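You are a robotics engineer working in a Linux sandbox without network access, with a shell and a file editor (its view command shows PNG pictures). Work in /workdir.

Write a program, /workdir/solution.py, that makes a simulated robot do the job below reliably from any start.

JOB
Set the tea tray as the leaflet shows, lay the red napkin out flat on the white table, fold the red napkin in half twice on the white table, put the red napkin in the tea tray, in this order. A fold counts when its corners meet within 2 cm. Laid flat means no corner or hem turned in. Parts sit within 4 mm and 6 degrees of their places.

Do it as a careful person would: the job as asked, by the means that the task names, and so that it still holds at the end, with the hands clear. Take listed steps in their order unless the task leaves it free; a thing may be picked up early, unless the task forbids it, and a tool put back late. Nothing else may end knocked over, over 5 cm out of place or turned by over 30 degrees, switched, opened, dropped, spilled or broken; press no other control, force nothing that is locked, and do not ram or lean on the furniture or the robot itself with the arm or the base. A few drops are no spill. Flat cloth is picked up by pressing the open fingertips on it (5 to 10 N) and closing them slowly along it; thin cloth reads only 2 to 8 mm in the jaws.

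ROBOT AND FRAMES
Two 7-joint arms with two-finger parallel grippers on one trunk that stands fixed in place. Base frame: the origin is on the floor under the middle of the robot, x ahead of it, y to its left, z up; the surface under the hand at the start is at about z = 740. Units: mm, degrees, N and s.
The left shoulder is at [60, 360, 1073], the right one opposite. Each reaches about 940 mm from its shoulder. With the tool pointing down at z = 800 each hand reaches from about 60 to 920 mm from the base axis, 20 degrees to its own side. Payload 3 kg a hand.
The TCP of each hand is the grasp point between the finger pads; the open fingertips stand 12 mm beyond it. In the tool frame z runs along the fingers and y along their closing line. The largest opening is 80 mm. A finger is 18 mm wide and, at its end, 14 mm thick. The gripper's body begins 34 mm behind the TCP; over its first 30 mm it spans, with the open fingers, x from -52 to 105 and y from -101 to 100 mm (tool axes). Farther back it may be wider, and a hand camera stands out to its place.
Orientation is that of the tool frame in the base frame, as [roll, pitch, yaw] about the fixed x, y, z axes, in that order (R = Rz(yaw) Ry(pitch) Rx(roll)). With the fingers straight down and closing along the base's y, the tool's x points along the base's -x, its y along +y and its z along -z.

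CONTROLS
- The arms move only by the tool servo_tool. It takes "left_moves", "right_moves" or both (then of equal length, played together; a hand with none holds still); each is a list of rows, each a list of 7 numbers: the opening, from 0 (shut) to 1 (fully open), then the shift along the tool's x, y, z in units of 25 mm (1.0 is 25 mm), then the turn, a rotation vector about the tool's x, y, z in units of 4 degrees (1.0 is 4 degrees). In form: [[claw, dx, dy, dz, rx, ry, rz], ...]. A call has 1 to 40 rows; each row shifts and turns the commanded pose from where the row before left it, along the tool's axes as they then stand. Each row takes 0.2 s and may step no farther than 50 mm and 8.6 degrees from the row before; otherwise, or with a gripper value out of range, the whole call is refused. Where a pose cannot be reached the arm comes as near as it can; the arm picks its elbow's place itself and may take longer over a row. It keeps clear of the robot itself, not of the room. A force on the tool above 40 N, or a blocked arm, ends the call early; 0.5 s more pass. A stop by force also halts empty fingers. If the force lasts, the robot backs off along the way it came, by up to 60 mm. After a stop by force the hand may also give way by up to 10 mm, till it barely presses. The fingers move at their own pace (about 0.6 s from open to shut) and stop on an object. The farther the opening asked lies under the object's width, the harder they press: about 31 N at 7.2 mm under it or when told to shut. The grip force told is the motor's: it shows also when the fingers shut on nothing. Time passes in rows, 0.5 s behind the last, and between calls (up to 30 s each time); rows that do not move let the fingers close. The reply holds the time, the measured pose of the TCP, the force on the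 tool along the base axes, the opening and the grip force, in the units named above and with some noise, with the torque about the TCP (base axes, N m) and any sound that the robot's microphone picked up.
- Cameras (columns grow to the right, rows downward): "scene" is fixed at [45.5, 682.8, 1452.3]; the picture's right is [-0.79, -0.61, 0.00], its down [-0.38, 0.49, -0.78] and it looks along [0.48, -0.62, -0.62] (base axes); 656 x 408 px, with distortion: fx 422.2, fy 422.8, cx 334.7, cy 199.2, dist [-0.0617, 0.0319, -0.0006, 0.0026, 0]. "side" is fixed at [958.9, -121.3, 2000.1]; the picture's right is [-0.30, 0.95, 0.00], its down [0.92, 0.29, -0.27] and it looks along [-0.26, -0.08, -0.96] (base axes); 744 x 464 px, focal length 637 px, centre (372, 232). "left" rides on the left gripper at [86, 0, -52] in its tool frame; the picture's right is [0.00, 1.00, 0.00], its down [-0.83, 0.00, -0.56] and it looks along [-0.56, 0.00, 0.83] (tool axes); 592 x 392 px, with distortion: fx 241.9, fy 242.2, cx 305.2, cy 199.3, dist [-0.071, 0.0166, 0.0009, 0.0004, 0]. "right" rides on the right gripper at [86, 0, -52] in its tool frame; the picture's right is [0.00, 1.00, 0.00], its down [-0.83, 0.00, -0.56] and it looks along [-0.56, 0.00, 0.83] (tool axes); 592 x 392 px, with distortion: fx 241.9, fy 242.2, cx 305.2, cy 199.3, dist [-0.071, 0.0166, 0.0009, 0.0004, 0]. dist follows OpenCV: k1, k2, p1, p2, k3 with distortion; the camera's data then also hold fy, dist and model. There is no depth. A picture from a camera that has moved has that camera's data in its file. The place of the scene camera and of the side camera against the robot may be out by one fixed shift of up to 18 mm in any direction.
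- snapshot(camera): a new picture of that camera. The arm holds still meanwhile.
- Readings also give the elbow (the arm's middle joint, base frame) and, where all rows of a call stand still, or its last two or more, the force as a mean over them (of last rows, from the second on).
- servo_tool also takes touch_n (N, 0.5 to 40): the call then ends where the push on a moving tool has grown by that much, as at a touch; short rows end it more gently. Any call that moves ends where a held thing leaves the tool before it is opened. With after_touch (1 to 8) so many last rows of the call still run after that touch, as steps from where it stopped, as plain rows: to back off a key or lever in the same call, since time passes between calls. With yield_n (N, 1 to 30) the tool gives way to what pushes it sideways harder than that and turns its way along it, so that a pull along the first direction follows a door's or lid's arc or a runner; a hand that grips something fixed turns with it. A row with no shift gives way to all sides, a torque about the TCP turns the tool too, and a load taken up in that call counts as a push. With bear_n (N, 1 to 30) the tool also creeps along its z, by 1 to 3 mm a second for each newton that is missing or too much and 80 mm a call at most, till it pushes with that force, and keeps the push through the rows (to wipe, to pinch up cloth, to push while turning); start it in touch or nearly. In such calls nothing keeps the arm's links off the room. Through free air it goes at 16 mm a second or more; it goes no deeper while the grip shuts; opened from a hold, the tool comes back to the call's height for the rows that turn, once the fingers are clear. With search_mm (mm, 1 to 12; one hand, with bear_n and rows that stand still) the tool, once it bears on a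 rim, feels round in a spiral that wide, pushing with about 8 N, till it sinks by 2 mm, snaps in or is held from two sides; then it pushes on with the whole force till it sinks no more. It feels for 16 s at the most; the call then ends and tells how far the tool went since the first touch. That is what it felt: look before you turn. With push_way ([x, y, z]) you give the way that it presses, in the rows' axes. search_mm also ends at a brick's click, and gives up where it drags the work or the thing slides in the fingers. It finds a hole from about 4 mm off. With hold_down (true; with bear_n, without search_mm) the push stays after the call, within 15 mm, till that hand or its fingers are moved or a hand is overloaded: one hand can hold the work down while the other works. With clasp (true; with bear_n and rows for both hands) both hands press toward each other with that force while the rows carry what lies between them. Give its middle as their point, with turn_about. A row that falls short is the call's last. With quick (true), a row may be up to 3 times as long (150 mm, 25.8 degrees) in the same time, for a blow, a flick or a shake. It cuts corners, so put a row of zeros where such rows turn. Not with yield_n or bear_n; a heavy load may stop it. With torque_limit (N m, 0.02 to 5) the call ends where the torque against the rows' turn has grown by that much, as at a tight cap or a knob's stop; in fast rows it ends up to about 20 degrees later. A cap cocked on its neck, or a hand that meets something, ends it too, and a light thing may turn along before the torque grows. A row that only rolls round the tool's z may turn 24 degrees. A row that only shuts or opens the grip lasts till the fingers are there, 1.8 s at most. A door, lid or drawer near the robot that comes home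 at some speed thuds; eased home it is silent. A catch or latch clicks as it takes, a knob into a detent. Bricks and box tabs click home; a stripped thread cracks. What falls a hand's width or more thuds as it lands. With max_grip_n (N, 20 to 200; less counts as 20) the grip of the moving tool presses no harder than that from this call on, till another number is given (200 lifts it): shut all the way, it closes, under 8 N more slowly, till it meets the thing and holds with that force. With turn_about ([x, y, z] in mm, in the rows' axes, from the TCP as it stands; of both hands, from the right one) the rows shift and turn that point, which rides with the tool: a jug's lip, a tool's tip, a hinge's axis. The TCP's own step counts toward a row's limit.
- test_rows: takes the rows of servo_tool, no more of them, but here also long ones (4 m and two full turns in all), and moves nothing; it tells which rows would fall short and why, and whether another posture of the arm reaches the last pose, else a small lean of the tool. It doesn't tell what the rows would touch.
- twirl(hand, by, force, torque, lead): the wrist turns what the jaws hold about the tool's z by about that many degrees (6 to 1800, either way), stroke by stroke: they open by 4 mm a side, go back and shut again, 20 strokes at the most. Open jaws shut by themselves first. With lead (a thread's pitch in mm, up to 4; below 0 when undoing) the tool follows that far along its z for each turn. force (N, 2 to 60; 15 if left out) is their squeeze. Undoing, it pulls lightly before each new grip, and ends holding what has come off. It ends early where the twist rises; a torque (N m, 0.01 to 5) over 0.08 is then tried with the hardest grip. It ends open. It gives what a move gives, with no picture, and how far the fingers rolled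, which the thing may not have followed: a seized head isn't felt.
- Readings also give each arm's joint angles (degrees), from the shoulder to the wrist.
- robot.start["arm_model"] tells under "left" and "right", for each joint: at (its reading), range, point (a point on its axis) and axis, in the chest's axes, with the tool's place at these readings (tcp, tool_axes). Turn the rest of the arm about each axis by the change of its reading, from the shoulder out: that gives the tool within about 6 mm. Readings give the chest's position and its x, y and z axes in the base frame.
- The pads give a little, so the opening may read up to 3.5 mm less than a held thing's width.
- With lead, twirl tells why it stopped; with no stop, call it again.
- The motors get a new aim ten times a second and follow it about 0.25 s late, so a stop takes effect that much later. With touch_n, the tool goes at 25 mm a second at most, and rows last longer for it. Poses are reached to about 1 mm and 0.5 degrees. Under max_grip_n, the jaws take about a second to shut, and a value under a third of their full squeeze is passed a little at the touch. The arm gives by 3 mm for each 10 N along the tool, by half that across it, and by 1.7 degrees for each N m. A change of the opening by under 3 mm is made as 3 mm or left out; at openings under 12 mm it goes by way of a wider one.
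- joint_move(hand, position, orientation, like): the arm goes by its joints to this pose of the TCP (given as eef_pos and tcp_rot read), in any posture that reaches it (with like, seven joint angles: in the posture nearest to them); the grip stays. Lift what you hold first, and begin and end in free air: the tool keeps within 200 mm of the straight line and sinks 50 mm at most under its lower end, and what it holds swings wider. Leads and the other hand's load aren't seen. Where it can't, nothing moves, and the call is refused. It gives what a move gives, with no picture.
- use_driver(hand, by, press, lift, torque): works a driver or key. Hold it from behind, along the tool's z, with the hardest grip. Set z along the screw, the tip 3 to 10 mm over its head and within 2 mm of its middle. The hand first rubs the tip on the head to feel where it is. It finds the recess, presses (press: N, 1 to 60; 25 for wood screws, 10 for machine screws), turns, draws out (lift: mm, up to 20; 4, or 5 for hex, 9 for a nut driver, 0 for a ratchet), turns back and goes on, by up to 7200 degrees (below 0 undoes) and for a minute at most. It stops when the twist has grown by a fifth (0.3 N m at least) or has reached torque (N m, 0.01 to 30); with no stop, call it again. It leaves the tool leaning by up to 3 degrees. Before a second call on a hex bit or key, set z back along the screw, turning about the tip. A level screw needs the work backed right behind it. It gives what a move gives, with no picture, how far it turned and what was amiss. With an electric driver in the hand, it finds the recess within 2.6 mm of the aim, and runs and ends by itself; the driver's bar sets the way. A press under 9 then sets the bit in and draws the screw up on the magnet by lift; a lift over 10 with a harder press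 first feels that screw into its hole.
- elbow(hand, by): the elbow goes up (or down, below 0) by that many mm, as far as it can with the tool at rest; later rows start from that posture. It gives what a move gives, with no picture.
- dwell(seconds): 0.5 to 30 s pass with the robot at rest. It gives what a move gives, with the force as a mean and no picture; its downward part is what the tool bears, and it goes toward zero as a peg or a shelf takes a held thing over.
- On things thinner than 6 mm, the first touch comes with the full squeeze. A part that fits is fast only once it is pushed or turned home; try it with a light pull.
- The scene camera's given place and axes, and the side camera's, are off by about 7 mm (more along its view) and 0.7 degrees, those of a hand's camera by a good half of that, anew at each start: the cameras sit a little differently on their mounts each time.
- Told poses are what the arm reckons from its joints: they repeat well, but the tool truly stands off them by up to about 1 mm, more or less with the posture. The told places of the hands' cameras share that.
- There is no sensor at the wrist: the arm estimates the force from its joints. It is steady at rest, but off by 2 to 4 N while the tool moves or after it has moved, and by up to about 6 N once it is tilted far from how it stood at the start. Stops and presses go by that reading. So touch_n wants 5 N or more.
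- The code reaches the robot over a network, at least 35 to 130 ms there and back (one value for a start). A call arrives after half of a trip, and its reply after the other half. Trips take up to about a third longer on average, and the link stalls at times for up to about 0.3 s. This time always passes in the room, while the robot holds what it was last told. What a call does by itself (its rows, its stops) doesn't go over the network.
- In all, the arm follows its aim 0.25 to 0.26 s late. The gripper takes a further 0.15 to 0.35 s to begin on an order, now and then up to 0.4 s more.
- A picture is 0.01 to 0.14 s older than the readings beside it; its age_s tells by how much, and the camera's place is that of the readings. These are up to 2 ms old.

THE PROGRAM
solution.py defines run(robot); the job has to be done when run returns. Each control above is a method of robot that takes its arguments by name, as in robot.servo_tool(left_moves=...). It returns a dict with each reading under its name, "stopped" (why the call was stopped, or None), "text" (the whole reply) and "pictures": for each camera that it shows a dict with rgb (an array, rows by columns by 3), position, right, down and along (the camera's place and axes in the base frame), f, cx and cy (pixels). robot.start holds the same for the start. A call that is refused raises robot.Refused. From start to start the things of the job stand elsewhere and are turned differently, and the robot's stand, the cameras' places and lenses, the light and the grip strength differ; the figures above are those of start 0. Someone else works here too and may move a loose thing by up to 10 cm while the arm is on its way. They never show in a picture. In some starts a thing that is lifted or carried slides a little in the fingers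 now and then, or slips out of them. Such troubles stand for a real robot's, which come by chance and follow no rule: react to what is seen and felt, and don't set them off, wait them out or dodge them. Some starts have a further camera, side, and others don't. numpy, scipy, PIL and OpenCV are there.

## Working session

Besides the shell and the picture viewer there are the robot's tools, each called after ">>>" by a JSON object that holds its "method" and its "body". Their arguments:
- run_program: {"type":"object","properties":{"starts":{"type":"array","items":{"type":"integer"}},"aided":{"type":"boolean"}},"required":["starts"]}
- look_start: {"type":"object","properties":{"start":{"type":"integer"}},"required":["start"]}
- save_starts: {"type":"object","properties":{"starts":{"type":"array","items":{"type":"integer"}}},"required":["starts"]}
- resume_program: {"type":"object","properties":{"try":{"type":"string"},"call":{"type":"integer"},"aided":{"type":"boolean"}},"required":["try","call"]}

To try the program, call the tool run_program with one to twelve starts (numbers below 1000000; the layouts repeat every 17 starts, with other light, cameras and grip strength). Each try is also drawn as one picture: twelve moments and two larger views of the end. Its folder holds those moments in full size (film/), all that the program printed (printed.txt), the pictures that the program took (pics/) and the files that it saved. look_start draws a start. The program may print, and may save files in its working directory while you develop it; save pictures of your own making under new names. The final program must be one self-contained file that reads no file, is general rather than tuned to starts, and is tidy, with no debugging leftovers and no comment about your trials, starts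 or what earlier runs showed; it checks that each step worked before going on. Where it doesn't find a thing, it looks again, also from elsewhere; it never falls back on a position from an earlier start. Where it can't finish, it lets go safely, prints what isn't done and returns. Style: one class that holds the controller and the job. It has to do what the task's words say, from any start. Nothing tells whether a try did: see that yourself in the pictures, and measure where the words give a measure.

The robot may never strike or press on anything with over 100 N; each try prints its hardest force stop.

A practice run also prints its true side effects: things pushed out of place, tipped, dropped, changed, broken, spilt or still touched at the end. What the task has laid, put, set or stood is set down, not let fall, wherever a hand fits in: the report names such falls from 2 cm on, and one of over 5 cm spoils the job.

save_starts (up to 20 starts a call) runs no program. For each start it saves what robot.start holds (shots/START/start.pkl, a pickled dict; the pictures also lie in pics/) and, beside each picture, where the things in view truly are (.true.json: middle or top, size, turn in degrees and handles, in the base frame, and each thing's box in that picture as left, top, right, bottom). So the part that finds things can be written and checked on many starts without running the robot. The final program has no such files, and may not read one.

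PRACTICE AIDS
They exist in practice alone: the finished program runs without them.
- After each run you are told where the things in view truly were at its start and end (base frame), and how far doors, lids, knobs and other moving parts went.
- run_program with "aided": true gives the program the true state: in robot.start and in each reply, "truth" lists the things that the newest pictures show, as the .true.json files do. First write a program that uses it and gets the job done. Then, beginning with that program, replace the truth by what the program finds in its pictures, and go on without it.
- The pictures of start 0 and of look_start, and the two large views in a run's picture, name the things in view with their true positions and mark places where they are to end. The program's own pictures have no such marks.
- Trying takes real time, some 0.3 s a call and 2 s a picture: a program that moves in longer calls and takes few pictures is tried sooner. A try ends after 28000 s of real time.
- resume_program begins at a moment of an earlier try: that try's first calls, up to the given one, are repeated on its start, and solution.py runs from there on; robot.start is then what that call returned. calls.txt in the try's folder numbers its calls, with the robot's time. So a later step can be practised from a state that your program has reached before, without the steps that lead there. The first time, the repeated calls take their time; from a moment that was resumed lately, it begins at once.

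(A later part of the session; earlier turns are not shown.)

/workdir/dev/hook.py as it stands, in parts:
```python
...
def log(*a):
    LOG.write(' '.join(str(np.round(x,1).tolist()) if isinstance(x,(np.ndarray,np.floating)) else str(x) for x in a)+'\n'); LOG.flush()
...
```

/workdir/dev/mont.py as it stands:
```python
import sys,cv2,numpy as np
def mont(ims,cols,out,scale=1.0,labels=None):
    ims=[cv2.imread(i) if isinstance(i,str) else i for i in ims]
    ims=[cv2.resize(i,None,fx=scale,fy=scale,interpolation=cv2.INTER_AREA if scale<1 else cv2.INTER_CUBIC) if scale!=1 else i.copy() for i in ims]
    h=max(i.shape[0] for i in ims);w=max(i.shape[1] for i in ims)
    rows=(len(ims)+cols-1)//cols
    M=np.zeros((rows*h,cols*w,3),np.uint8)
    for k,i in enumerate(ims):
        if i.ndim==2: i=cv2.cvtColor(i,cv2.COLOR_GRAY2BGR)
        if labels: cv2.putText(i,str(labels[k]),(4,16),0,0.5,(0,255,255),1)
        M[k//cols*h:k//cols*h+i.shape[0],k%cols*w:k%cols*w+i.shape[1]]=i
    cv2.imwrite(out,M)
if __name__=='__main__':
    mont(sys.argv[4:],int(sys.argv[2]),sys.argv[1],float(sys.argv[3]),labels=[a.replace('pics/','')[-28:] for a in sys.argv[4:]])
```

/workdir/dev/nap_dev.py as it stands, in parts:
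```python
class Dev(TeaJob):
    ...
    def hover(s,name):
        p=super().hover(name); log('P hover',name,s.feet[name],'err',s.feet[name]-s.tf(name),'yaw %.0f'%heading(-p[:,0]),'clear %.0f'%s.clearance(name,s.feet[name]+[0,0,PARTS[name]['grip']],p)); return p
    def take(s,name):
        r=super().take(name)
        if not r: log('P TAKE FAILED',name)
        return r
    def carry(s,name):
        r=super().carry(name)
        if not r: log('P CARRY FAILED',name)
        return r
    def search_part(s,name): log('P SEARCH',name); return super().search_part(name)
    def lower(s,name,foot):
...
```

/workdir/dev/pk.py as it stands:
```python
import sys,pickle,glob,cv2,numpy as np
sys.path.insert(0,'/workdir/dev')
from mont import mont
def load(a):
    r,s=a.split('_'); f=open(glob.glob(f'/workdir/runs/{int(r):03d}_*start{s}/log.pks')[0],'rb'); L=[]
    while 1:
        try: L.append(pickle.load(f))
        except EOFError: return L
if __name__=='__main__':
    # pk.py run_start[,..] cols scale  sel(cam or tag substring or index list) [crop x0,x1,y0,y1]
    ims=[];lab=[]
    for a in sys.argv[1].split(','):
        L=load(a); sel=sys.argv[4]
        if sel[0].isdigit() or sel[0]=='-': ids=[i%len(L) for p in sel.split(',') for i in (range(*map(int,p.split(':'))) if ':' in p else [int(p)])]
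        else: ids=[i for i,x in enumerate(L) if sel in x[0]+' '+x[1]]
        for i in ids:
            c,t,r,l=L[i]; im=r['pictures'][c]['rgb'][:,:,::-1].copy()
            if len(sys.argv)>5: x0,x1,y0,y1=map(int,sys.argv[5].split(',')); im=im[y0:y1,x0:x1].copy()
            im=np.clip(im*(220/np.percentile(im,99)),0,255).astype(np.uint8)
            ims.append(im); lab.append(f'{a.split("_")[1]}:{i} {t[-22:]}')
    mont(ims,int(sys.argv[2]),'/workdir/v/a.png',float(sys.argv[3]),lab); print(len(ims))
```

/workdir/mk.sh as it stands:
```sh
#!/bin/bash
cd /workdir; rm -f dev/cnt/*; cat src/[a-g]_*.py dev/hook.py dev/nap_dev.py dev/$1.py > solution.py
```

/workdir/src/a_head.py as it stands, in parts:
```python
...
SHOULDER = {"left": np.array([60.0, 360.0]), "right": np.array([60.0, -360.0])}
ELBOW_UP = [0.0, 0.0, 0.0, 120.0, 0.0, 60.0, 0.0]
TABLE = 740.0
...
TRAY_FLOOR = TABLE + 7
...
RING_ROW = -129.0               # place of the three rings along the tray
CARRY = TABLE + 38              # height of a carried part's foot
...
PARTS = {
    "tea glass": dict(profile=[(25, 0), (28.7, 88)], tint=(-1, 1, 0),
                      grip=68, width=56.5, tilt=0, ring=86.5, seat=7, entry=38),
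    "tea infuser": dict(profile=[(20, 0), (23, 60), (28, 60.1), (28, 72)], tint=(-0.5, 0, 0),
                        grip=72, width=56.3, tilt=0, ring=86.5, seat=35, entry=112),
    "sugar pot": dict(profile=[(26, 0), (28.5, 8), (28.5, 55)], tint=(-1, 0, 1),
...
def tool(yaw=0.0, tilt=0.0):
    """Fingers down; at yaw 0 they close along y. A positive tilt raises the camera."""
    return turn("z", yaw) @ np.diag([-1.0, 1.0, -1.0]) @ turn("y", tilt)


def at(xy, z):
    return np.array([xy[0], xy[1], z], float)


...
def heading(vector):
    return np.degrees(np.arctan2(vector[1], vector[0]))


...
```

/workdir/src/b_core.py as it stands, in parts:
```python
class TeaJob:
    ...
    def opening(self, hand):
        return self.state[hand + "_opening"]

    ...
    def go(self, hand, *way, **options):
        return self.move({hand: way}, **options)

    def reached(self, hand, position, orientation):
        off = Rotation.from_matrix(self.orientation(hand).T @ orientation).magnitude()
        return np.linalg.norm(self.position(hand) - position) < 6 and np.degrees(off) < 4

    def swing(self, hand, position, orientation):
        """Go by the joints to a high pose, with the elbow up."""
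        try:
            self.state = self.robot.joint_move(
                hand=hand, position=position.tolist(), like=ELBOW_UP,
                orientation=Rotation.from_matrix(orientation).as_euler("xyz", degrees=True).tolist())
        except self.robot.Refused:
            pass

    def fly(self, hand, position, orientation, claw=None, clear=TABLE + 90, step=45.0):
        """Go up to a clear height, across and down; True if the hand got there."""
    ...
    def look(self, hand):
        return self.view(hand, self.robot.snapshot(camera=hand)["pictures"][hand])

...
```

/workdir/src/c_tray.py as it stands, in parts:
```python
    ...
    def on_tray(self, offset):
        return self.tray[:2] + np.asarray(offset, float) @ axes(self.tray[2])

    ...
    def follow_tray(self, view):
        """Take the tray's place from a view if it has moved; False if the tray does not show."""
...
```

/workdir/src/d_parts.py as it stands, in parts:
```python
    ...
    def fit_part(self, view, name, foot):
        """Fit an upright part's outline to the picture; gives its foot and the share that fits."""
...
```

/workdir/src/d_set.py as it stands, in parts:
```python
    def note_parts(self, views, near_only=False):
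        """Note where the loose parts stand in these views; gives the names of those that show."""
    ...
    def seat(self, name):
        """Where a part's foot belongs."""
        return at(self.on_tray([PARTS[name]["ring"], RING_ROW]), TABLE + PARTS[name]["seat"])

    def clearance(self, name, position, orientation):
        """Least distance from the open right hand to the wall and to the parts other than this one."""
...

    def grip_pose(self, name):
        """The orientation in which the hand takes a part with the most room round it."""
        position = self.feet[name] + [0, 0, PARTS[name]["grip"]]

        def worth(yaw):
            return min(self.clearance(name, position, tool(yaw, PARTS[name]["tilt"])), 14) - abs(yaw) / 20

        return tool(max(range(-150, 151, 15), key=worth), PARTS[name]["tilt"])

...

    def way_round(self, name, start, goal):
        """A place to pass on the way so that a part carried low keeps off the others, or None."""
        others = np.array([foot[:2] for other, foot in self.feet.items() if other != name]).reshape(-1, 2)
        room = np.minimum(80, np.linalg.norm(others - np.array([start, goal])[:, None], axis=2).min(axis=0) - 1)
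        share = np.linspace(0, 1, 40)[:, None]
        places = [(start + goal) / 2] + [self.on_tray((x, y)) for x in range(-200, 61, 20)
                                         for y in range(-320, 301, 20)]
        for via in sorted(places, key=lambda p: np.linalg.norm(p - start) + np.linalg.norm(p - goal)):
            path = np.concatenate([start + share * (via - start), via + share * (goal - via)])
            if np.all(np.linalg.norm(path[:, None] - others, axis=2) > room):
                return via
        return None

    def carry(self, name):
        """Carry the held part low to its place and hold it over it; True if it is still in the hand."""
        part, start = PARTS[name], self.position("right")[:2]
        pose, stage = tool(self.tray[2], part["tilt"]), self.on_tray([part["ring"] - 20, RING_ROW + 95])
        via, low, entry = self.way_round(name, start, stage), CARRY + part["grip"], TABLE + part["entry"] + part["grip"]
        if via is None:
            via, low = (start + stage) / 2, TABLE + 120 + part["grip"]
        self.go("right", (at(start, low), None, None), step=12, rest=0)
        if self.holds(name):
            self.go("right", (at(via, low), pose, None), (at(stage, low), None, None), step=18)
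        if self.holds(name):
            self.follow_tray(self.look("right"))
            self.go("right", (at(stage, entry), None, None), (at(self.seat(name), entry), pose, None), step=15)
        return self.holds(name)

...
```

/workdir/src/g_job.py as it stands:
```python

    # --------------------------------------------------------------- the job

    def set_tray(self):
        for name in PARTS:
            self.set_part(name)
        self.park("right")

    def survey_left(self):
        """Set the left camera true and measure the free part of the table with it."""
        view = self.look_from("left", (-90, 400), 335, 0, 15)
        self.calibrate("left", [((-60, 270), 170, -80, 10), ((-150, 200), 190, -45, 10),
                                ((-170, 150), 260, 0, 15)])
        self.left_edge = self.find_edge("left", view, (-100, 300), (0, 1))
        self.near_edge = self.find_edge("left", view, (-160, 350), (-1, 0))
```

>>> {"method": "run_program", "body": {"starts": [7,9], "aided": true}}

```text
start 7: the program ran to its end; ended at 118 s after 87 calls; force stops 0; side effects: none; picture: runs/034_start7/film.png
truly, at the start (base frame, mm): tea glass middle [322.0, 116.0, 784.0], turned -125.0 degrees; tea infuser middle [422.0, -413.0, 776.0], turned 170.0 degrees; sugar pot middle [341.0, -216.0, 768.0], turned 89.0 degrees; sugar pot lid middle [290.0, 19.0, 756.0], turned -133.0 degrees; milk jug middle [325.0, -80.0, 774.0], turned 97.0 degrees; red napkin middle [443.0, 328.0, 744.0], its own corners [[479.0, 292.0, 741.0], [579.0, 486.0, 741.0], [406.0, 302.0, 741.0], [301.0, 178.0, 741.0]], 70% lying open; white table top [575.0, -17.0, 740.0], turned 90.0 degrees; tea tray top [525.0, -62.0, 747.0], turned -90.0 degrees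; leaflet middle [782.0, -232.0, 873.0], turned -88.0 degrees; tea tray middle [525.0, -110.0, 750.0], turned -90.0 degrees
truly, at the end (base frame, mm): tea glass middle [611.0, -239.0, 791.0], turned -125.0 degrees; tea infuser middle [611.0, -239.0, 811.0], turned 170.0 degrees; sugar pot middle [309.0, -289.0, 768.0], turned 90.0 degrees; sugar pot lid middle [290.0, 19.0, 756.0], turned -133.0 degrees; milk jug middle [325.0, -80.0, 774.0], turned 97.0 degrees; red napkin middle [443.0, 328.0, 744.0], its own corners [[479.0, 292.0, 741.0], [579.0, 486.0, 741.0], [406.0, 302.0, 741.0], [301.0, 178.0, 741.0]], 70% lying open; white table top [575.0, -17.0, 740.0], turned 90.0 degrees; tea tray top [525.0, -62.0, 747.0], turned -90.0 degrees; tea tray middle [525.0, -110.0, 750.0], turned -90.0 degrees; pizza box lid flap middle [458.0, 640.0, 741.0], turned to 0.0 degrees (shut 90.0, open 0.0); pizza box right lid wing middle [341.0, 759.0, 741.0], turned to 0.0 degrees (shut 90.0, open 0.0); pizza box lid middle [458.0, 762.0, 741.0], turned to 0.0 degrees (shut 90.0, open 0.0); pizza box left lid wing middle [575.0, 759.0, 741.0], turned to 0.0 degrees (shut 90.0, open 0.0); pizza box back wall middle [458.0, 889.0, 741.0], turned to -0.0 degrees (shut 90.0, open 0.0); pizza box right back ear middle [331.0, 890.0, 741.0], turned to 0.0 degrees (shut 90.0, open 0.0); pizza box left back ear middle [585.0, 890.0, 741.0], turned to 0.0 degrees (shut 90.0, open 0.0)
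truly, parts that move: pizza box lid flap turns from 90 (shut) to 0 (open) degrees: 0 at the start, 0 to 0 on the way, 0 at the end; pizza box right lid wing turns from 90 (shut) to 0 (open) degrees: 0 at the start, 0 to 0 on the way, 0 at the end; pizza box lid turns from 90 (shut) to 0 (open) degrees: 0 at the start, 0 to 0 on the way, 0 at the end; pizza box left lid wing turns from 90 (shut) to 0 (open) degrees: 0 at the start, 0 to 0 on the way, 0 at the end; pizza box back wall turns from 90 (shut) to 0 (open) degrees: -0 at the start, -0 to -0 on the way, -0 at the end; pizza box right back ear turns from 90 (shut) to 0 (open) degrees: 0 at the start, 0 to 0 on the way, 0 at the end; pizza box left back ear turns from 90 (shut) to 0 (open) degrees: 0 at the start, 0 to 0 on the way, 0 at the end

start 9: the program ran to its end; ended at 217 s after 118 calls; force stops 0; side effects: none; picture: runs/034_start9/film.png
truly, at the start (base frame, mm): tea glass middle [511.0, -114.0, 784.0], turned -93.0 degrees; tea infuser middle [504.0, -400.0, 776.0], turned 177.0 degrees; sugar pot middle [654.0, -578.0, 768.0], turned -51.0 degrees; sugar pot lid middle [539.0, -194.0, 756.0], turned 80.0 degrees; milk jug middle [540.0, -300.0, 774.0], turned 167.0 degrees; red napkin middle [666.0, 147.0, 744.0], its own corners [[705.0, 116.0, 741.0], [780.0, 322.0, 741.0], [633.0, 117.0, 741.0], [545.0, -21.0, 741.0]], 70% lying open; white table top [775.0, -217.0, 740.0], turned 90.0 degrees; tea tray top [725.0, -262.0, 747.0], turned -90.0 degrees; tea tray middle [725.0, -310.0, 750.0], turned -90.0 degrees
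truly, at the end (base frame, mm): tea glass middle [813.0, -440.0, 791.0], turned -95.0 degrees; tea infuser middle [812.0, -439.0, 811.0], turned 177.0 degrees; sugar pot middle [724.0, -440.0, 775.0], turned -51.0 degrees; sugar pot lid middle [724.0, -440.0, 811.0], turned 141.0 degrees; milk jug middle [639.0, -439.0, 781.0], turned 167.0 degrees; red napkin middle [666.0, 147.0, 744.0], its own corners [[705.0, 116.0, 741.0], [780.0, 322.0, 741.0], [633.0, 117.0, 741.0], [545.0, -21.0, 741.0]], 70% lying open; white table top [775.0, -217.0, 740.0], turned 90.0 degrees; tea tray top [725.0, -262.0, 747.0], turned -90.0 degrees; pizza box lid middle [658.0, 563.0, 741.0], turned to 0.0 degrees (shut 90.0, open 0.0)
truly, parts that move: pizza box right lid wing turns from 90 (shut) to 0 (open) degrees: 0 at the start, 0 to 0 on the way, 0 at the end; pizza box lid turns from 90 (shut) to 0 (open) degrees: 0 at the start, 0 to 0 on the way, 0 at the end
```

```bash
cd /workdir && for s in 7 9; do echo == $s; grep -E "^(S|P|N) " runs/034_start$s/log.txt | cut -c1-230; done; tail -22 runs/034_start7/log.txt | cut -c1-220; tail -14 runs/034_start9/log.txt | cut -c1-220
```

```text
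== 7
S survey 16 tray [524.7, -110.5, 0.0] [525.0, -110.0, 750.0] edges [-274.1, nan, -450.0] mount [-2.0, 1.5, -1.4, -0.2, 0.3, -0.1] [0.0, 0.0, 0.0, 0.0, 0.0, 0.0]
P hover tea glass [322.1, 116.8, 740.0] err [0.1, 0.8, 0.0] yaw -0 clear 42
P sits tea glass True low 0.3 off [-0.6, 0.5] share 0.62 true [-0.5, 0.0, 0.0] 0
P hover tea infuser [422.4, -413.4, 740.0] err [0.4, -0.4, 0.0] yaw -0 clear 46
P sits tea infuser True low 0.2 off [-0.1, 0.4] share 0.53 true [-0.5, 0.0, 0.0] 0
P hover sugar pot [309.4, -288.8, 740.0] err [0.4, 0.2, 0.0] yaw -0 clear 83
P TAKE FAILED sugar pot
P hover sugar pot [309.5, -288.7, 740.0] err [0.5, 0.3, 0.0] yaw -0 clear 83
P TAKE FAILED sugar pot
P hover sugar pot [309.4, -288.8, 740.0] err [0.4, 0.2, 0.0] yaw -0 clear 83
P TAKE FAILED sugar pot
P hover sugar pot [309.7, -288.5, 740.0] err [0.7, 0.5, 0.0] yaw -0 clear 83
P TAKE FAILED sugar pot
P hover sugar pot [309.7, -288.2, 740.0] err [0.7, 0.8, 0.0] yaw -0 clear 83
P TAKE FAILED sugar pot
S FAILED the sugar pot does not sit in its place
== 9
S survey 16 tray [725.4, -310.0, 0.0] [725.0, -310.0, 750.0] edges [-274.1, nan, -449.5] mount [4.0, 3.5, 3.1, 0.2, -0.1, 0.3] [0.0, 0.0, 0.0, 0.0, 0.0, 0.0]
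P hover tea glass [511.5, -83.1, 740.0] err [0.5, -0.1, 0.0] yaw -0 clear 51
P sits tea glass True low 0.7 off [1.7, -0.9] share 0.55 true [1.5, -1.0, 0.0] 0
P hover tea infuser [504.8, -401.0, 740.0] err [0.8, -1.0, 0.0] yaw -0 clear 20
P sits tea infuser True low 0.4 off [0.9, -0.5] share 0.63 true [0.5, 0.0, 0.0] 0
P hover sugar pot [654.4, -578.1, 740.0] err [0.4, -0.1, 0.0] yaw -0 clear 80
P sits sugar pot True low 0.9 off [-0.1, -0.8] share 0.68 true [0.0, -1.0, 0.0] 0
P hover sugar pot lid [539.8, -194.6, 740.0] err [0.8, -0.6, 0.0] yaw -60 clear 15
P sits sugar pot lid True low 0.3 off [-0.9, -0.8] share 0.92 true [-1.0, -1.0, -1.0] 0
P hover milk jug [539.6, -300.2, 740.0] err [-0.4, -0.2, 0.0] yaw -0 clear 113
P sits milk jug True low -0.1 off [-0.4, -0.5] share 0.88 true [0.5, 0.0, 0.0] 0
S set 80 tray [725.4, -310.0, 0.0] [725.0, -310.0, 750.0] edges [-274.1, nan, -449.5] mount [4.0, 3.5, 3.1, 0.2, -0.1, 0.3] [0.0, 0.0, 0.0, 0.0, 0.0, 0.0]
S FAILED the tray's rim does not show clearly
  #72 [108] take/take right n=5 [319.0, -284.1, 941.1] [-179.5, 6.3, -179.5] F [-0.6, -0.3, -1.1] open 79.9 
     TEXT ['right hand out of reach, approached as far as the arm can: row 1 (row 1: joint 2, 4 at its end (1 is at the shoulder); short by 10.0 mm and 0.0 degrees)']
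  #73 [109] take/take right n=34 [319.5, -283.9, 935.7] [-179.5, 6.2, -179.5] F [0.2, 0.4, -0.1] open 79.9 
     TEXT ['right hand out of reach, approached as far as the arm can: row 2 (row 2: joint 2, 4 at its end (1 is at the shoulder); short by 5.0 mm and 0.0 degrees)']
  #74 [111] release/take right n=10 [321.0, -282.9, 927.0] [-179.6, 6.1, -179.5] F [-0.6, 0.2, 1.2] open 79.9 
     TEXT ['right hand out of reach, approached as far as the arm can: row 6 (row 6: joint 2, 4 at its end (1 is at the shoulder); short by 10.0 mm and 0.0 degrees)']
P TAKE FAILED sugar pot
  #75 [112] hover/hover right n=4 [321.2, -283.0, 925.2] [-179.5, 6.1, -179.5] F [-0.1, 0.2, 1.1] open 79.9 
     TEXT ['right hand out of reach, approached as far as the arm can: row 1 (row 1: joint 2, 4 at its end (1 is at the shoulder); short by 37.0 mm and 2.0 degrees)']
  #76 [113] hover/hover right n=4 [321.4, -283.9, 970.4] [-179.5, 6.1, -179.5] F [0.0, -0.1, 0.6] open 79.9 
  #77 [114] hover/hover right n=5 [318.5, -284.3, 940.9] [-179.5, 6.1, -179.9] F [0.7, -0.4, 0.0] open 79.9 
     TEXT ['right hand out of reach, approached as far as the arm can: row 1 (row 1: joint 2, 4 at its end (1 is at the shoulder); short by 11.0 mm and 1.0 degrees)']
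  #78 snap right 19 hover/hover/take/take
P hover sugar pot [309.7, -288.2, 740.0] err [0.7, 0.8, 0.0] yaw -0 clear 83
  #79 [115] take/take right n=5 [317.7, -284.9, 940.9] [-179.6, 6.1, 180.0] F [0.7, -0.3, 0.0] open 79.9 
     TEXT ['right hand out of reach, approached as far as the arm can: row 1 (row 1: joint 2, 4 at its end (1 is at the shoulder); short by 9.0 mm and 0.0 degrees)']
  #80 [116] take/take right n=34 [318.3, -284.6, 936.6] [-179.6, 6.1, 180.0] F [0.5, 0.2, 0.4] open 79.9 
     TEXT ['right hand out of reach, approached as far as the arm can: row 2 (row 2: joint 2, 4 at its end (1 is at the shoulder); short by 5.0 mm and 0.0 degrees)']
  #81 [118] release/take right n=10 [320.0, -284.3, 927.0] [-179.5, 6.0, 180.0] F [1.0, -0.1, 1.1] open 79.9 
     TEXT ['right hand out of reach, approached as far as the arm can: row 6 (row 6: joint 2, 4 at its end (1 is at the shoulder); short by 10.0 mm and 0.0 degrees)']
P TAKE FAILED sugar pot
S FAILED the sugar pot does not sit in its place
  #106 [197] joint_move swing/park right [400.0, -450.6, 1069.5] [179.9, -0.1, 179.8] J [-16.7, -35.3, 1.7, 152.4, 1.2, 62.9, -15.7] 
  #107 [202] look_from/calibrate left n=19 [663.5, -40.1, 907.5] [-179.9, -10.2, 100.0] F [-1.9, 1.1, 1.4] open 79.9 
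  #108 snap left 32 look_from/calibrate/survey_left
  #109 [204] look_from/calibrate left n=7 [575.0, -109.4, 929.6] [179.9, -10.0, 135.0] F [-0.6, 0.3, 0.6] open 79.9 
  #110 snap left 33 look_from/calibrate/survey_left
  #111 [206] look_from/calibrate left n=8 [555.7, -160.9, 1000.2] [-180.0, -15.0, 179.7] F [-0.1, 1.7, -0.4] open 79.9 
  #112 snap left 34 look_from/calibrate/survey_left
  #113 [208] park/calibrate left n=2 [555.7, -160.9, 1000.1] [-180.0, -15.0, 179.7] F [-0.1, 1.7, -0.4] open 79.9 
  #114 [211] joint_move swing/park left [399.6, 647.7, 1069.9] [-179.9, 0.1, 179.9] J [-15.9, -19.0, -23.0, 137.6, -8.3, 60.3, -33.7] 
  #115 [213] find_tray/calibrate right n=9 [559.3, -199.1, 1100.9] [179.9, -21.9, 180.0] F [-0.6, 1.7, 1.5] open 79.9 
  #116 snap right 35 find_tray/calibrate/survey_left
  #117 [215] park/calibrate right n=2 [559.3, -199.2, 1100.9] [179.9, -21.9, 179.9] F [-0.7, 1.6, 1.5] open 79.9 
  #118 [217] joint_move swing/park right [399.6, -450.2, 1070.0] [179.8, 0.0, -180.0] J [-17.4, -35.4, 2.3, 152.5, 1.7, 63.0, -16.3] 
S FAILED the tray's rim does not show clearly
```

```bash
cd /workdir && grep -n "snap left" runs/034_start9/log.txt | head -5; python3 dev/pk.py 034_9 2 0.8 21:25
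```

```text
94:  #82 snap left 23 look_from/survey_left
96:  #84 snap left 24 look_from/calibrate/survey_left
98:  #86 snap left 25 look_from/calibrate/survey_left
100:  #88 snap left 26 look_from/calibrate/survey_left
108:  #96 snap left 28 look_from/calibrate/survey_left
4
```

View /workdir/v/a.png

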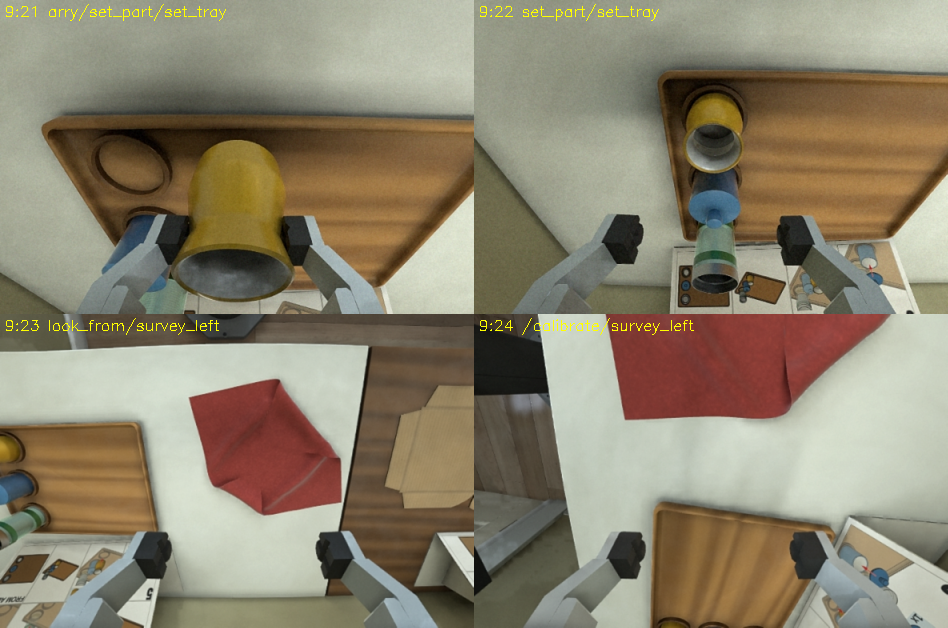

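```bash
cd /workdir && python3 - <<'E'
p='src/b_core.py'; s=open(p).read()
s=s.replace('''    def swing(self''','''    def strain(self, hand, position, orientation):
        """By how much a pose puts the wrist too near its shoulder or too far from it."""
        wrist = (position - at(SHOULDER[hand], SHOULDER_HEIGHT)) @ orientation - [0, 0, 207]
        span = np.hypot(np.linalg.norm(wrist[:2]) - 88, wrist[2])
        return max(0.0, 215 - span, span - 695)

    def swing(self''')
open(p,'w').write(s)
p='src/a_head.py'; s=open(p).read()
s=s.replace("ELBOW_UP =","SHOULDER_HEIGHT = 1073.0\nELBOW_UP =")
open(p,'w').write(s)
p='src/g_job.py'; s=open(p).read()
s=s.replace('''[((-60, 270), 170, -80, 10), ((-150, 200), 190, -45, 10),
                                ((-170, 150), 260, 0, 15)]''','''[((-60, 185), 200, 45, 20), ((-40, 190), 170, 90, 20),
                                ((-80, 120), 250, 105, 22)]''')
open(p,'w').write(s)

p='src/d_set.py'; s=open(p).read()
a=s.index("    def grip_pose"); b=s.index("    def way_round")
s=s[:a]+'''    def grip_angles(self, name):
        """The yaw and tilt at which the hand reaches a part and has room round it."""
        usual, position = PARTS[name]["tilt"], self.feet[name] + [0, 0, PARTS[name]["grip"]]

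        def worth(angles):
            pose = tool(*angles)
            strain = max(self.strain("right", position + [0, 0, up], pose) for up in (0, 60))
            return (min(self.clearance(name, position, pose), 14) - strain / 2
                    - abs(angles[0]) / 20 - (angles[1] != usual) * (6 + angles[1] / 5))

        return max(((yaw, tilt) for yaw in range(-120, 121, 15) for tilt in (usual, 14, 25)), key=worth)

    def hover(self, name):
        """Bring the open hand over a part, looking and following until it stands right below."""
        part = PARTS[name]
        for attempt in range(7):
            if name not in self.feet:
                self.search_part(name)
            foot, angles = self.feet[name], self.grip_angles(name)
            self.fly("right", foot + [0, 0, max(part["profile"][-1][1] + 45, 105)], tool(*angles),
                     min(1.0, (part["width"] + 30) / 80), clear=TABLE + 150)
            if name not in self.note_parts([self.look("right")], near_only=True):
                del self.feet[name]
            elif np.linalg.norm(self.feet[name] - foot) < 12:
                return angles
        raise RuntimeError(f"the {name} does not show clearly")

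    def holds(self, name):
        return abs(self.opening("right") - PARTS[name]["width"] + 1) < 6

    def release(self, name):
        """Open the right hand and lift it clear of the parts."""
        self.held = None
        self.go("right", (None, None, min(1.0, (PARTS[name]["width"] + 24) / 80)), (None, None, None),
                (at(self.position("right"), TABLE + 160), None, None), least=[2, 2, 4], step=30)

    def take(self, name, pose):
        """Grip the part that stands below the hand; True if the jaws hold it."""
        grip = self.feet[name] + [0, 0, PARTS[name]["grip"]]
        above = self.feet[name] + [0, 0, PARTS[name]["profile"][-1][1] + 20]
        if (self.go("right", (at(grip, self.position("right")[2]), None, None), (above, pose, None), rest=0)
                and self.go("right", (grip, pose, None), step=5, touch_n=8)
                and self.reached("right", grip, pose)):
            self.go("right", (None, None, 0.0), rest=1)
            self.held = name
        return self.held is not None and self.holds(name)

'''+s[b:]
a=s.index("    def carry(self")
s=s[:a]+'''    def carry(self, name, goal, pose):
        """Carry the held part low over the table to a place; True if it is still in the hand."""
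        start, height = self.position("right")[:2], CARRY + PARTS[name]["grip"]
        via = self.way_round(name, start, goal)
        if via is None:
            via, height = (start + goal) / 2, height + 80
        self.go("right", (at(start, height), None, None), step=12, rest=0)
        if self.holds(name):
            self.go("right", (at(via, height), pose, None), (at(goal, height), None, None), step=18)
        return self.holds(name)

    def lower(self, name, foot):
        """Lower the held part until it rests; gives how far it stays above the foot's height."""
        rest = foot + [0, 0, PARTS[name]["grip"]]
        self.go("right", (rest - [0, 0, 4], None, None), step=4, touch_n=6)
        self.feet[name] = foot
        return self.position("right")[2] - rest[2]

    def put_in(self, name):
        """Bring the held part in from the side and lower it at its place; True if it went down."""
        part = PARTS[name]
        pose, entry = tool(self.tray[2], part["tilt"]), TABLE + part["entry"] + part["grip"]
        beside = self.on_tray([part["ring"] - 20, RING_ROW + 95])
        if not self.carry(name, beside, pose):
            return False
        self.follow_tray(self.look("right"))
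        way = [(at(beside, entry), None, None), (at(self.seat(name), entry), pose, None)]
        if self.go("right", *way, step=15) and self.holds(name) and self.lower(name, self.seat(name)) < 12:
            return self.holds(name)
        self.go("right", (at(self.position("right"), entry), None, None), way[0], step=15)
        return False

    def set_aside(self, name, tilt):
        """Stand the held part on a free place of the tray, where it can be gripped anew."""
        def room(place):
            return min([np.linalg.norm(foot - place) for other, foot in self.feet.items() if other != name] + [150])

        place = max((at(self.on_tray((x, y)), TRAY_FLOOR) for y in (20, 70, 120) for x in (-30, 30, -80)), key=room)
        if self.carry(name, place[:2], tool(0, tilt)):
            self.lower(name, place)

    def sits(self, name, view):
        """Whether a view shows a part at its place."""
        foot, share = self.fit_part(view, name, self.seat(name))
        return share > 0.3 and np.linalg.norm(foot - self.seat(name)) < 3.5

    def set_part(self, name):
        """Take a part to its place, again and again until it is seen to sit there."""
        for attempt in range(6):
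            yaw, tilt = self.hover(name)
            placed = self.take(name, tool(yaw, tilt)) and tilt == PARTS[name]["tilt"] and self.put_in(name)
            if not placed and self.held and self.holds(name):
                self.set_aside(name, tilt)
            self.release(name)
            if placed:
                view = self.look("right")
                self.follow_tray(view)
                if self.sits(name, view):
                    self.done.append(name)
                    return
        raise RuntimeError(f"the {name} does not sit in its place")

'''
open(p,'w').write(s)

p='dev/nap_dev.py'; s=open(p).read()
s=s.replace("""'yaw %.0f'%heading(-p[:,0]),'clear %.0f'%s.clearance(name,s.feet[name]+[0,0,PARTS[name]['grip']],p))""","""p,'clear %.0f'%s.clearance(name,s.feet[name]+[0,0,PARTS[name]['grip']],tool(*p)))""")
s=s.replace("def take(s,name):\n        r=super().take(name)","def take(s,name,p):\n        r=super().take(name,p)")
s=s.replace("def carry(s,name):\n        r=super().carry(name)","def carry(s,name,*a):\n        r=super().carry(name,*a)")
s=s.replace("    def search_part","    def set_aside(s,name,t): log('P ASIDE',name); return super().set_aside(name,t)\n    def search_part")
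open(p,'w').write(s)
E
./mk.sh e21; python3 -c "import solution"; rm -f log.txt
```

```text
(no output)
```

>>> {"method": "run_program", "body": {"starts": [7,9], "aided": true}}

```text
start 7: the program ran to its end; ended at 417 s after 199 calls; force stops 0; side effects: none; picture: runs/035_start7/film.png
truly, at the start (base frame, mm): tea glass middle [322.0, 116.0, 784.0], turned -125.0 degrees; tea infuser middle [422.0, -413.0, 776.0], turned 170.0 degrees; sugar pot middle [341.0, -216.0, 768.0], turned 89.0 degrees; sugar pot lid middle [290.0, 19.0, 756.0], turned -133.0 degrees; milk jug middle [325.0, -80.0, 774.0], turned 97.0 degrees; red napkin middle [443.0, 328.0, 744.0], its own corners [[479.0, 292.0, 741.0], [579.0, 486.0, 741.0], [406.0, 302.0, 741.0], [301.0, 178.0, 741.0]], 70% lying open; white table top [575.0, -17.0, 740.0], turned 90.0 degrees; tea tray top [525.0, -62.0, 747.0], turned -90.0 degrees; leaflet middle [782.0, -232.0, 873.0], turned -88.0 degrees; tea tray middle [525.0, -110.0, 750.0], turned -90.0 degrees
truly, at the end (base frame, mm): tea glass middle [611.0, -241.0, 791.0], turned -125.0 degrees; tea infuser middle [611.0, -241.0, 811.0], turned 173.0 degrees; sugar pot middle [525.0, -239.0, 775.0], turned -1.0 degrees; sugar pot lid middle [525.0, -239.0, 811.0], turned -83.0 degrees; milk jug middle [438.0, -241.0, 781.0], turned 98.0 degrees; red napkin middle [520.0, -52.0, 753.0], its own corners [[599.0, 17.0, 748.0], [608.0, 11.0, 748.0], [605.0, 12.0, 751.0], [591.0, 1.0, 748.0]], 27% lying open; white table top [575.0, -17.0, 740.0], turned 90.0 degrees; tea tray top [525.0, -62.0, 747.0], turned -90.0 degrees; pizza box lid flap middle [458.0, 640.0, 741.0], turned to 0.0 degrees (shut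 90.0, open 0.0); pizza box right lid wing middle [341.0, 759.0, 741.0], turned to 0.0 degrees (shut 90.0, open 0.0); pizza box lid middle [458.0, 762.0, 741.0], turned to 0.0 degrees (shut 90.0, open 0.0); pizza box left lid wing middle [575.0, 759.0, 741.0], turned to 0.0 degrees (shut 90.0, open 0.0); pizza box back wall middle [458.0, 889.0, 741.0], turned to -0.0 degrees (shut 90.0, open 0.0); pizza box right back ear middle [331.0, 890.0, 741.0], turned to 0.0 degrees (shut 90.0, open 0.0); pizza box left back ear middle [585.0, 890.0, 741.0], turned to 0.0 degrees (shut 90.0, open 0.0)
truly, parts that move: pizza box lid flap turns from 90 (shut) to 0 (open) degrees: 0 at the start, 0 to 0 on the way, 0 at the end; pizza box right lid wing turns from 90 (shut) to 0 (open) degrees: 0 at the start, 0 to 0 on the way, 0 at the end; pizza box lid turns from 90 (shut) to 0 (open) degrees: 0 at the start, 0 to 0 on the way, 0 at the end; pizza box left lid wing turns from 90 (shut) to 0 (open) degrees: 0 at the start, 0 to 0 on the way, 0 at the end; pizza box back wall turns from 90 (shut) to 0 (open) degrees: -0 at the start, -0 to -0 on the way, -0 at the end; pizza box right back ear turns from 90 (shut) to 0 (open) degrees: 0 at the start, 0 to 0 on the way, 0 at the end; pizza box left back ear turns from 90 (shut) to 0 (open) degrees: 0 at the start, 0 to 0 on the way, 0 at the end

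start 9: the program ran to its end; ended at 420 s after 196 calls; force stops 0; side effects: none; picture: runs/035_start9/film.png
truly, at the start (base frame, mm): tea glass middle [511.0, -114.0, 784.0], turned -93.0 degrees; tea infuser middle [504.0, -400.0, 776.0], turned 177.0 degrees; sugar pot middle [654.0, -578.0, 768.0], turned -51.0 degrees; sugar pot lid middle [539.0, -194.0, 756.0], turned 80.0 degrees; milk jug middle [540.0, -300.0, 774.0], turned 167.0 degrees; red napkin middle [666.0, 147.0, 744.0], its own corners [[705.0, 116.0, 741.0], [780.0, 322.0, 741.0], [633.0, 117.0, 741.0], [545.0, -21.0, 741.0]], 70% lying open; white table top [775.0, -217.0, 740.0], turned 90.0 degrees; tea tray top [725.0, -262.0, 747.0], turned -90.0 degrees; tea tray middle [725.0, -310.0, 750.0], turned -90.0 degrees
truly, at the end (base frame, mm): tea glass middle [812.0, -439.0, 791.0], turned -93.0 degrees; tea infuser middle [813.0, -439.0, 811.0], turned 177.0 degrees; sugar pot middle [725.0, -439.0, 775.0], turned -51.0 degrees; sugar pot lid middle [725.0, -439.0, 811.0], turned 140.0 degrees; milk jug middle [639.0, -439.0, 781.0], turned 167.0 degrees; red napkin middle [721.0, -255.0, 750.0], its own corners [[790.0, -178.0, 749.0], [805.0, -183.0, 748.0], [802.0, -186.0, 754.0], [785.0, -181.0, 748.0]], 27% lying open; white table top [775.0, -217.0, 740.0], turned 90.0 degrees; tea tray top [725.0, -262.0, 747.0], turned -90.0 degrees; pizza box right back ear middle [531.0, 690.0, 741.0], turned to 0.0 degrees (shut 90.0, open 0.0); pizza box right lid wing middle [540.0, 559.0, 741.0], turned to 0.0 degrees (shut 90.0, open 0.0); pizza box back wall middle [658.0, 690.0, 741.0], turned to -0.0 degrees (shut 90.0, open 0.0); pizza box lid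 middle [658.0, 563.0, 741.0], turned to 0.0 degrees (shut 90.0, open 0.0)
truly, parts that move: pizza box right lid wing turns from 90 (shut) to 0 (open) degrees: 0 at the start, 0 to 0 on the way, 0 at the end; pizza box lid turns from 90 (shut) to 0 (open) degrees: 0 at the start, 0 to 0 on the way, 0 at the end; pizza box lid flap turns from 90 (shut) to 0 (open) degrees: 0 at the start, 0 to 0 on the way, 0 at the end; pizza box left lid wing turns from 90 (shut) to 0 (open) degrees: 0 at the start, 0 to 0 on the way, 0 at the end; pizza box right back ear turns from 90 (shut) to 0 (open) degrees: 0 at the start, 0 to 0 on the way, 0 at the end; pizza box back wall turns from 90 (shut) to 0 (open) degrees: -0 at the start, -0 to -0 on the way, -0 at the end
```

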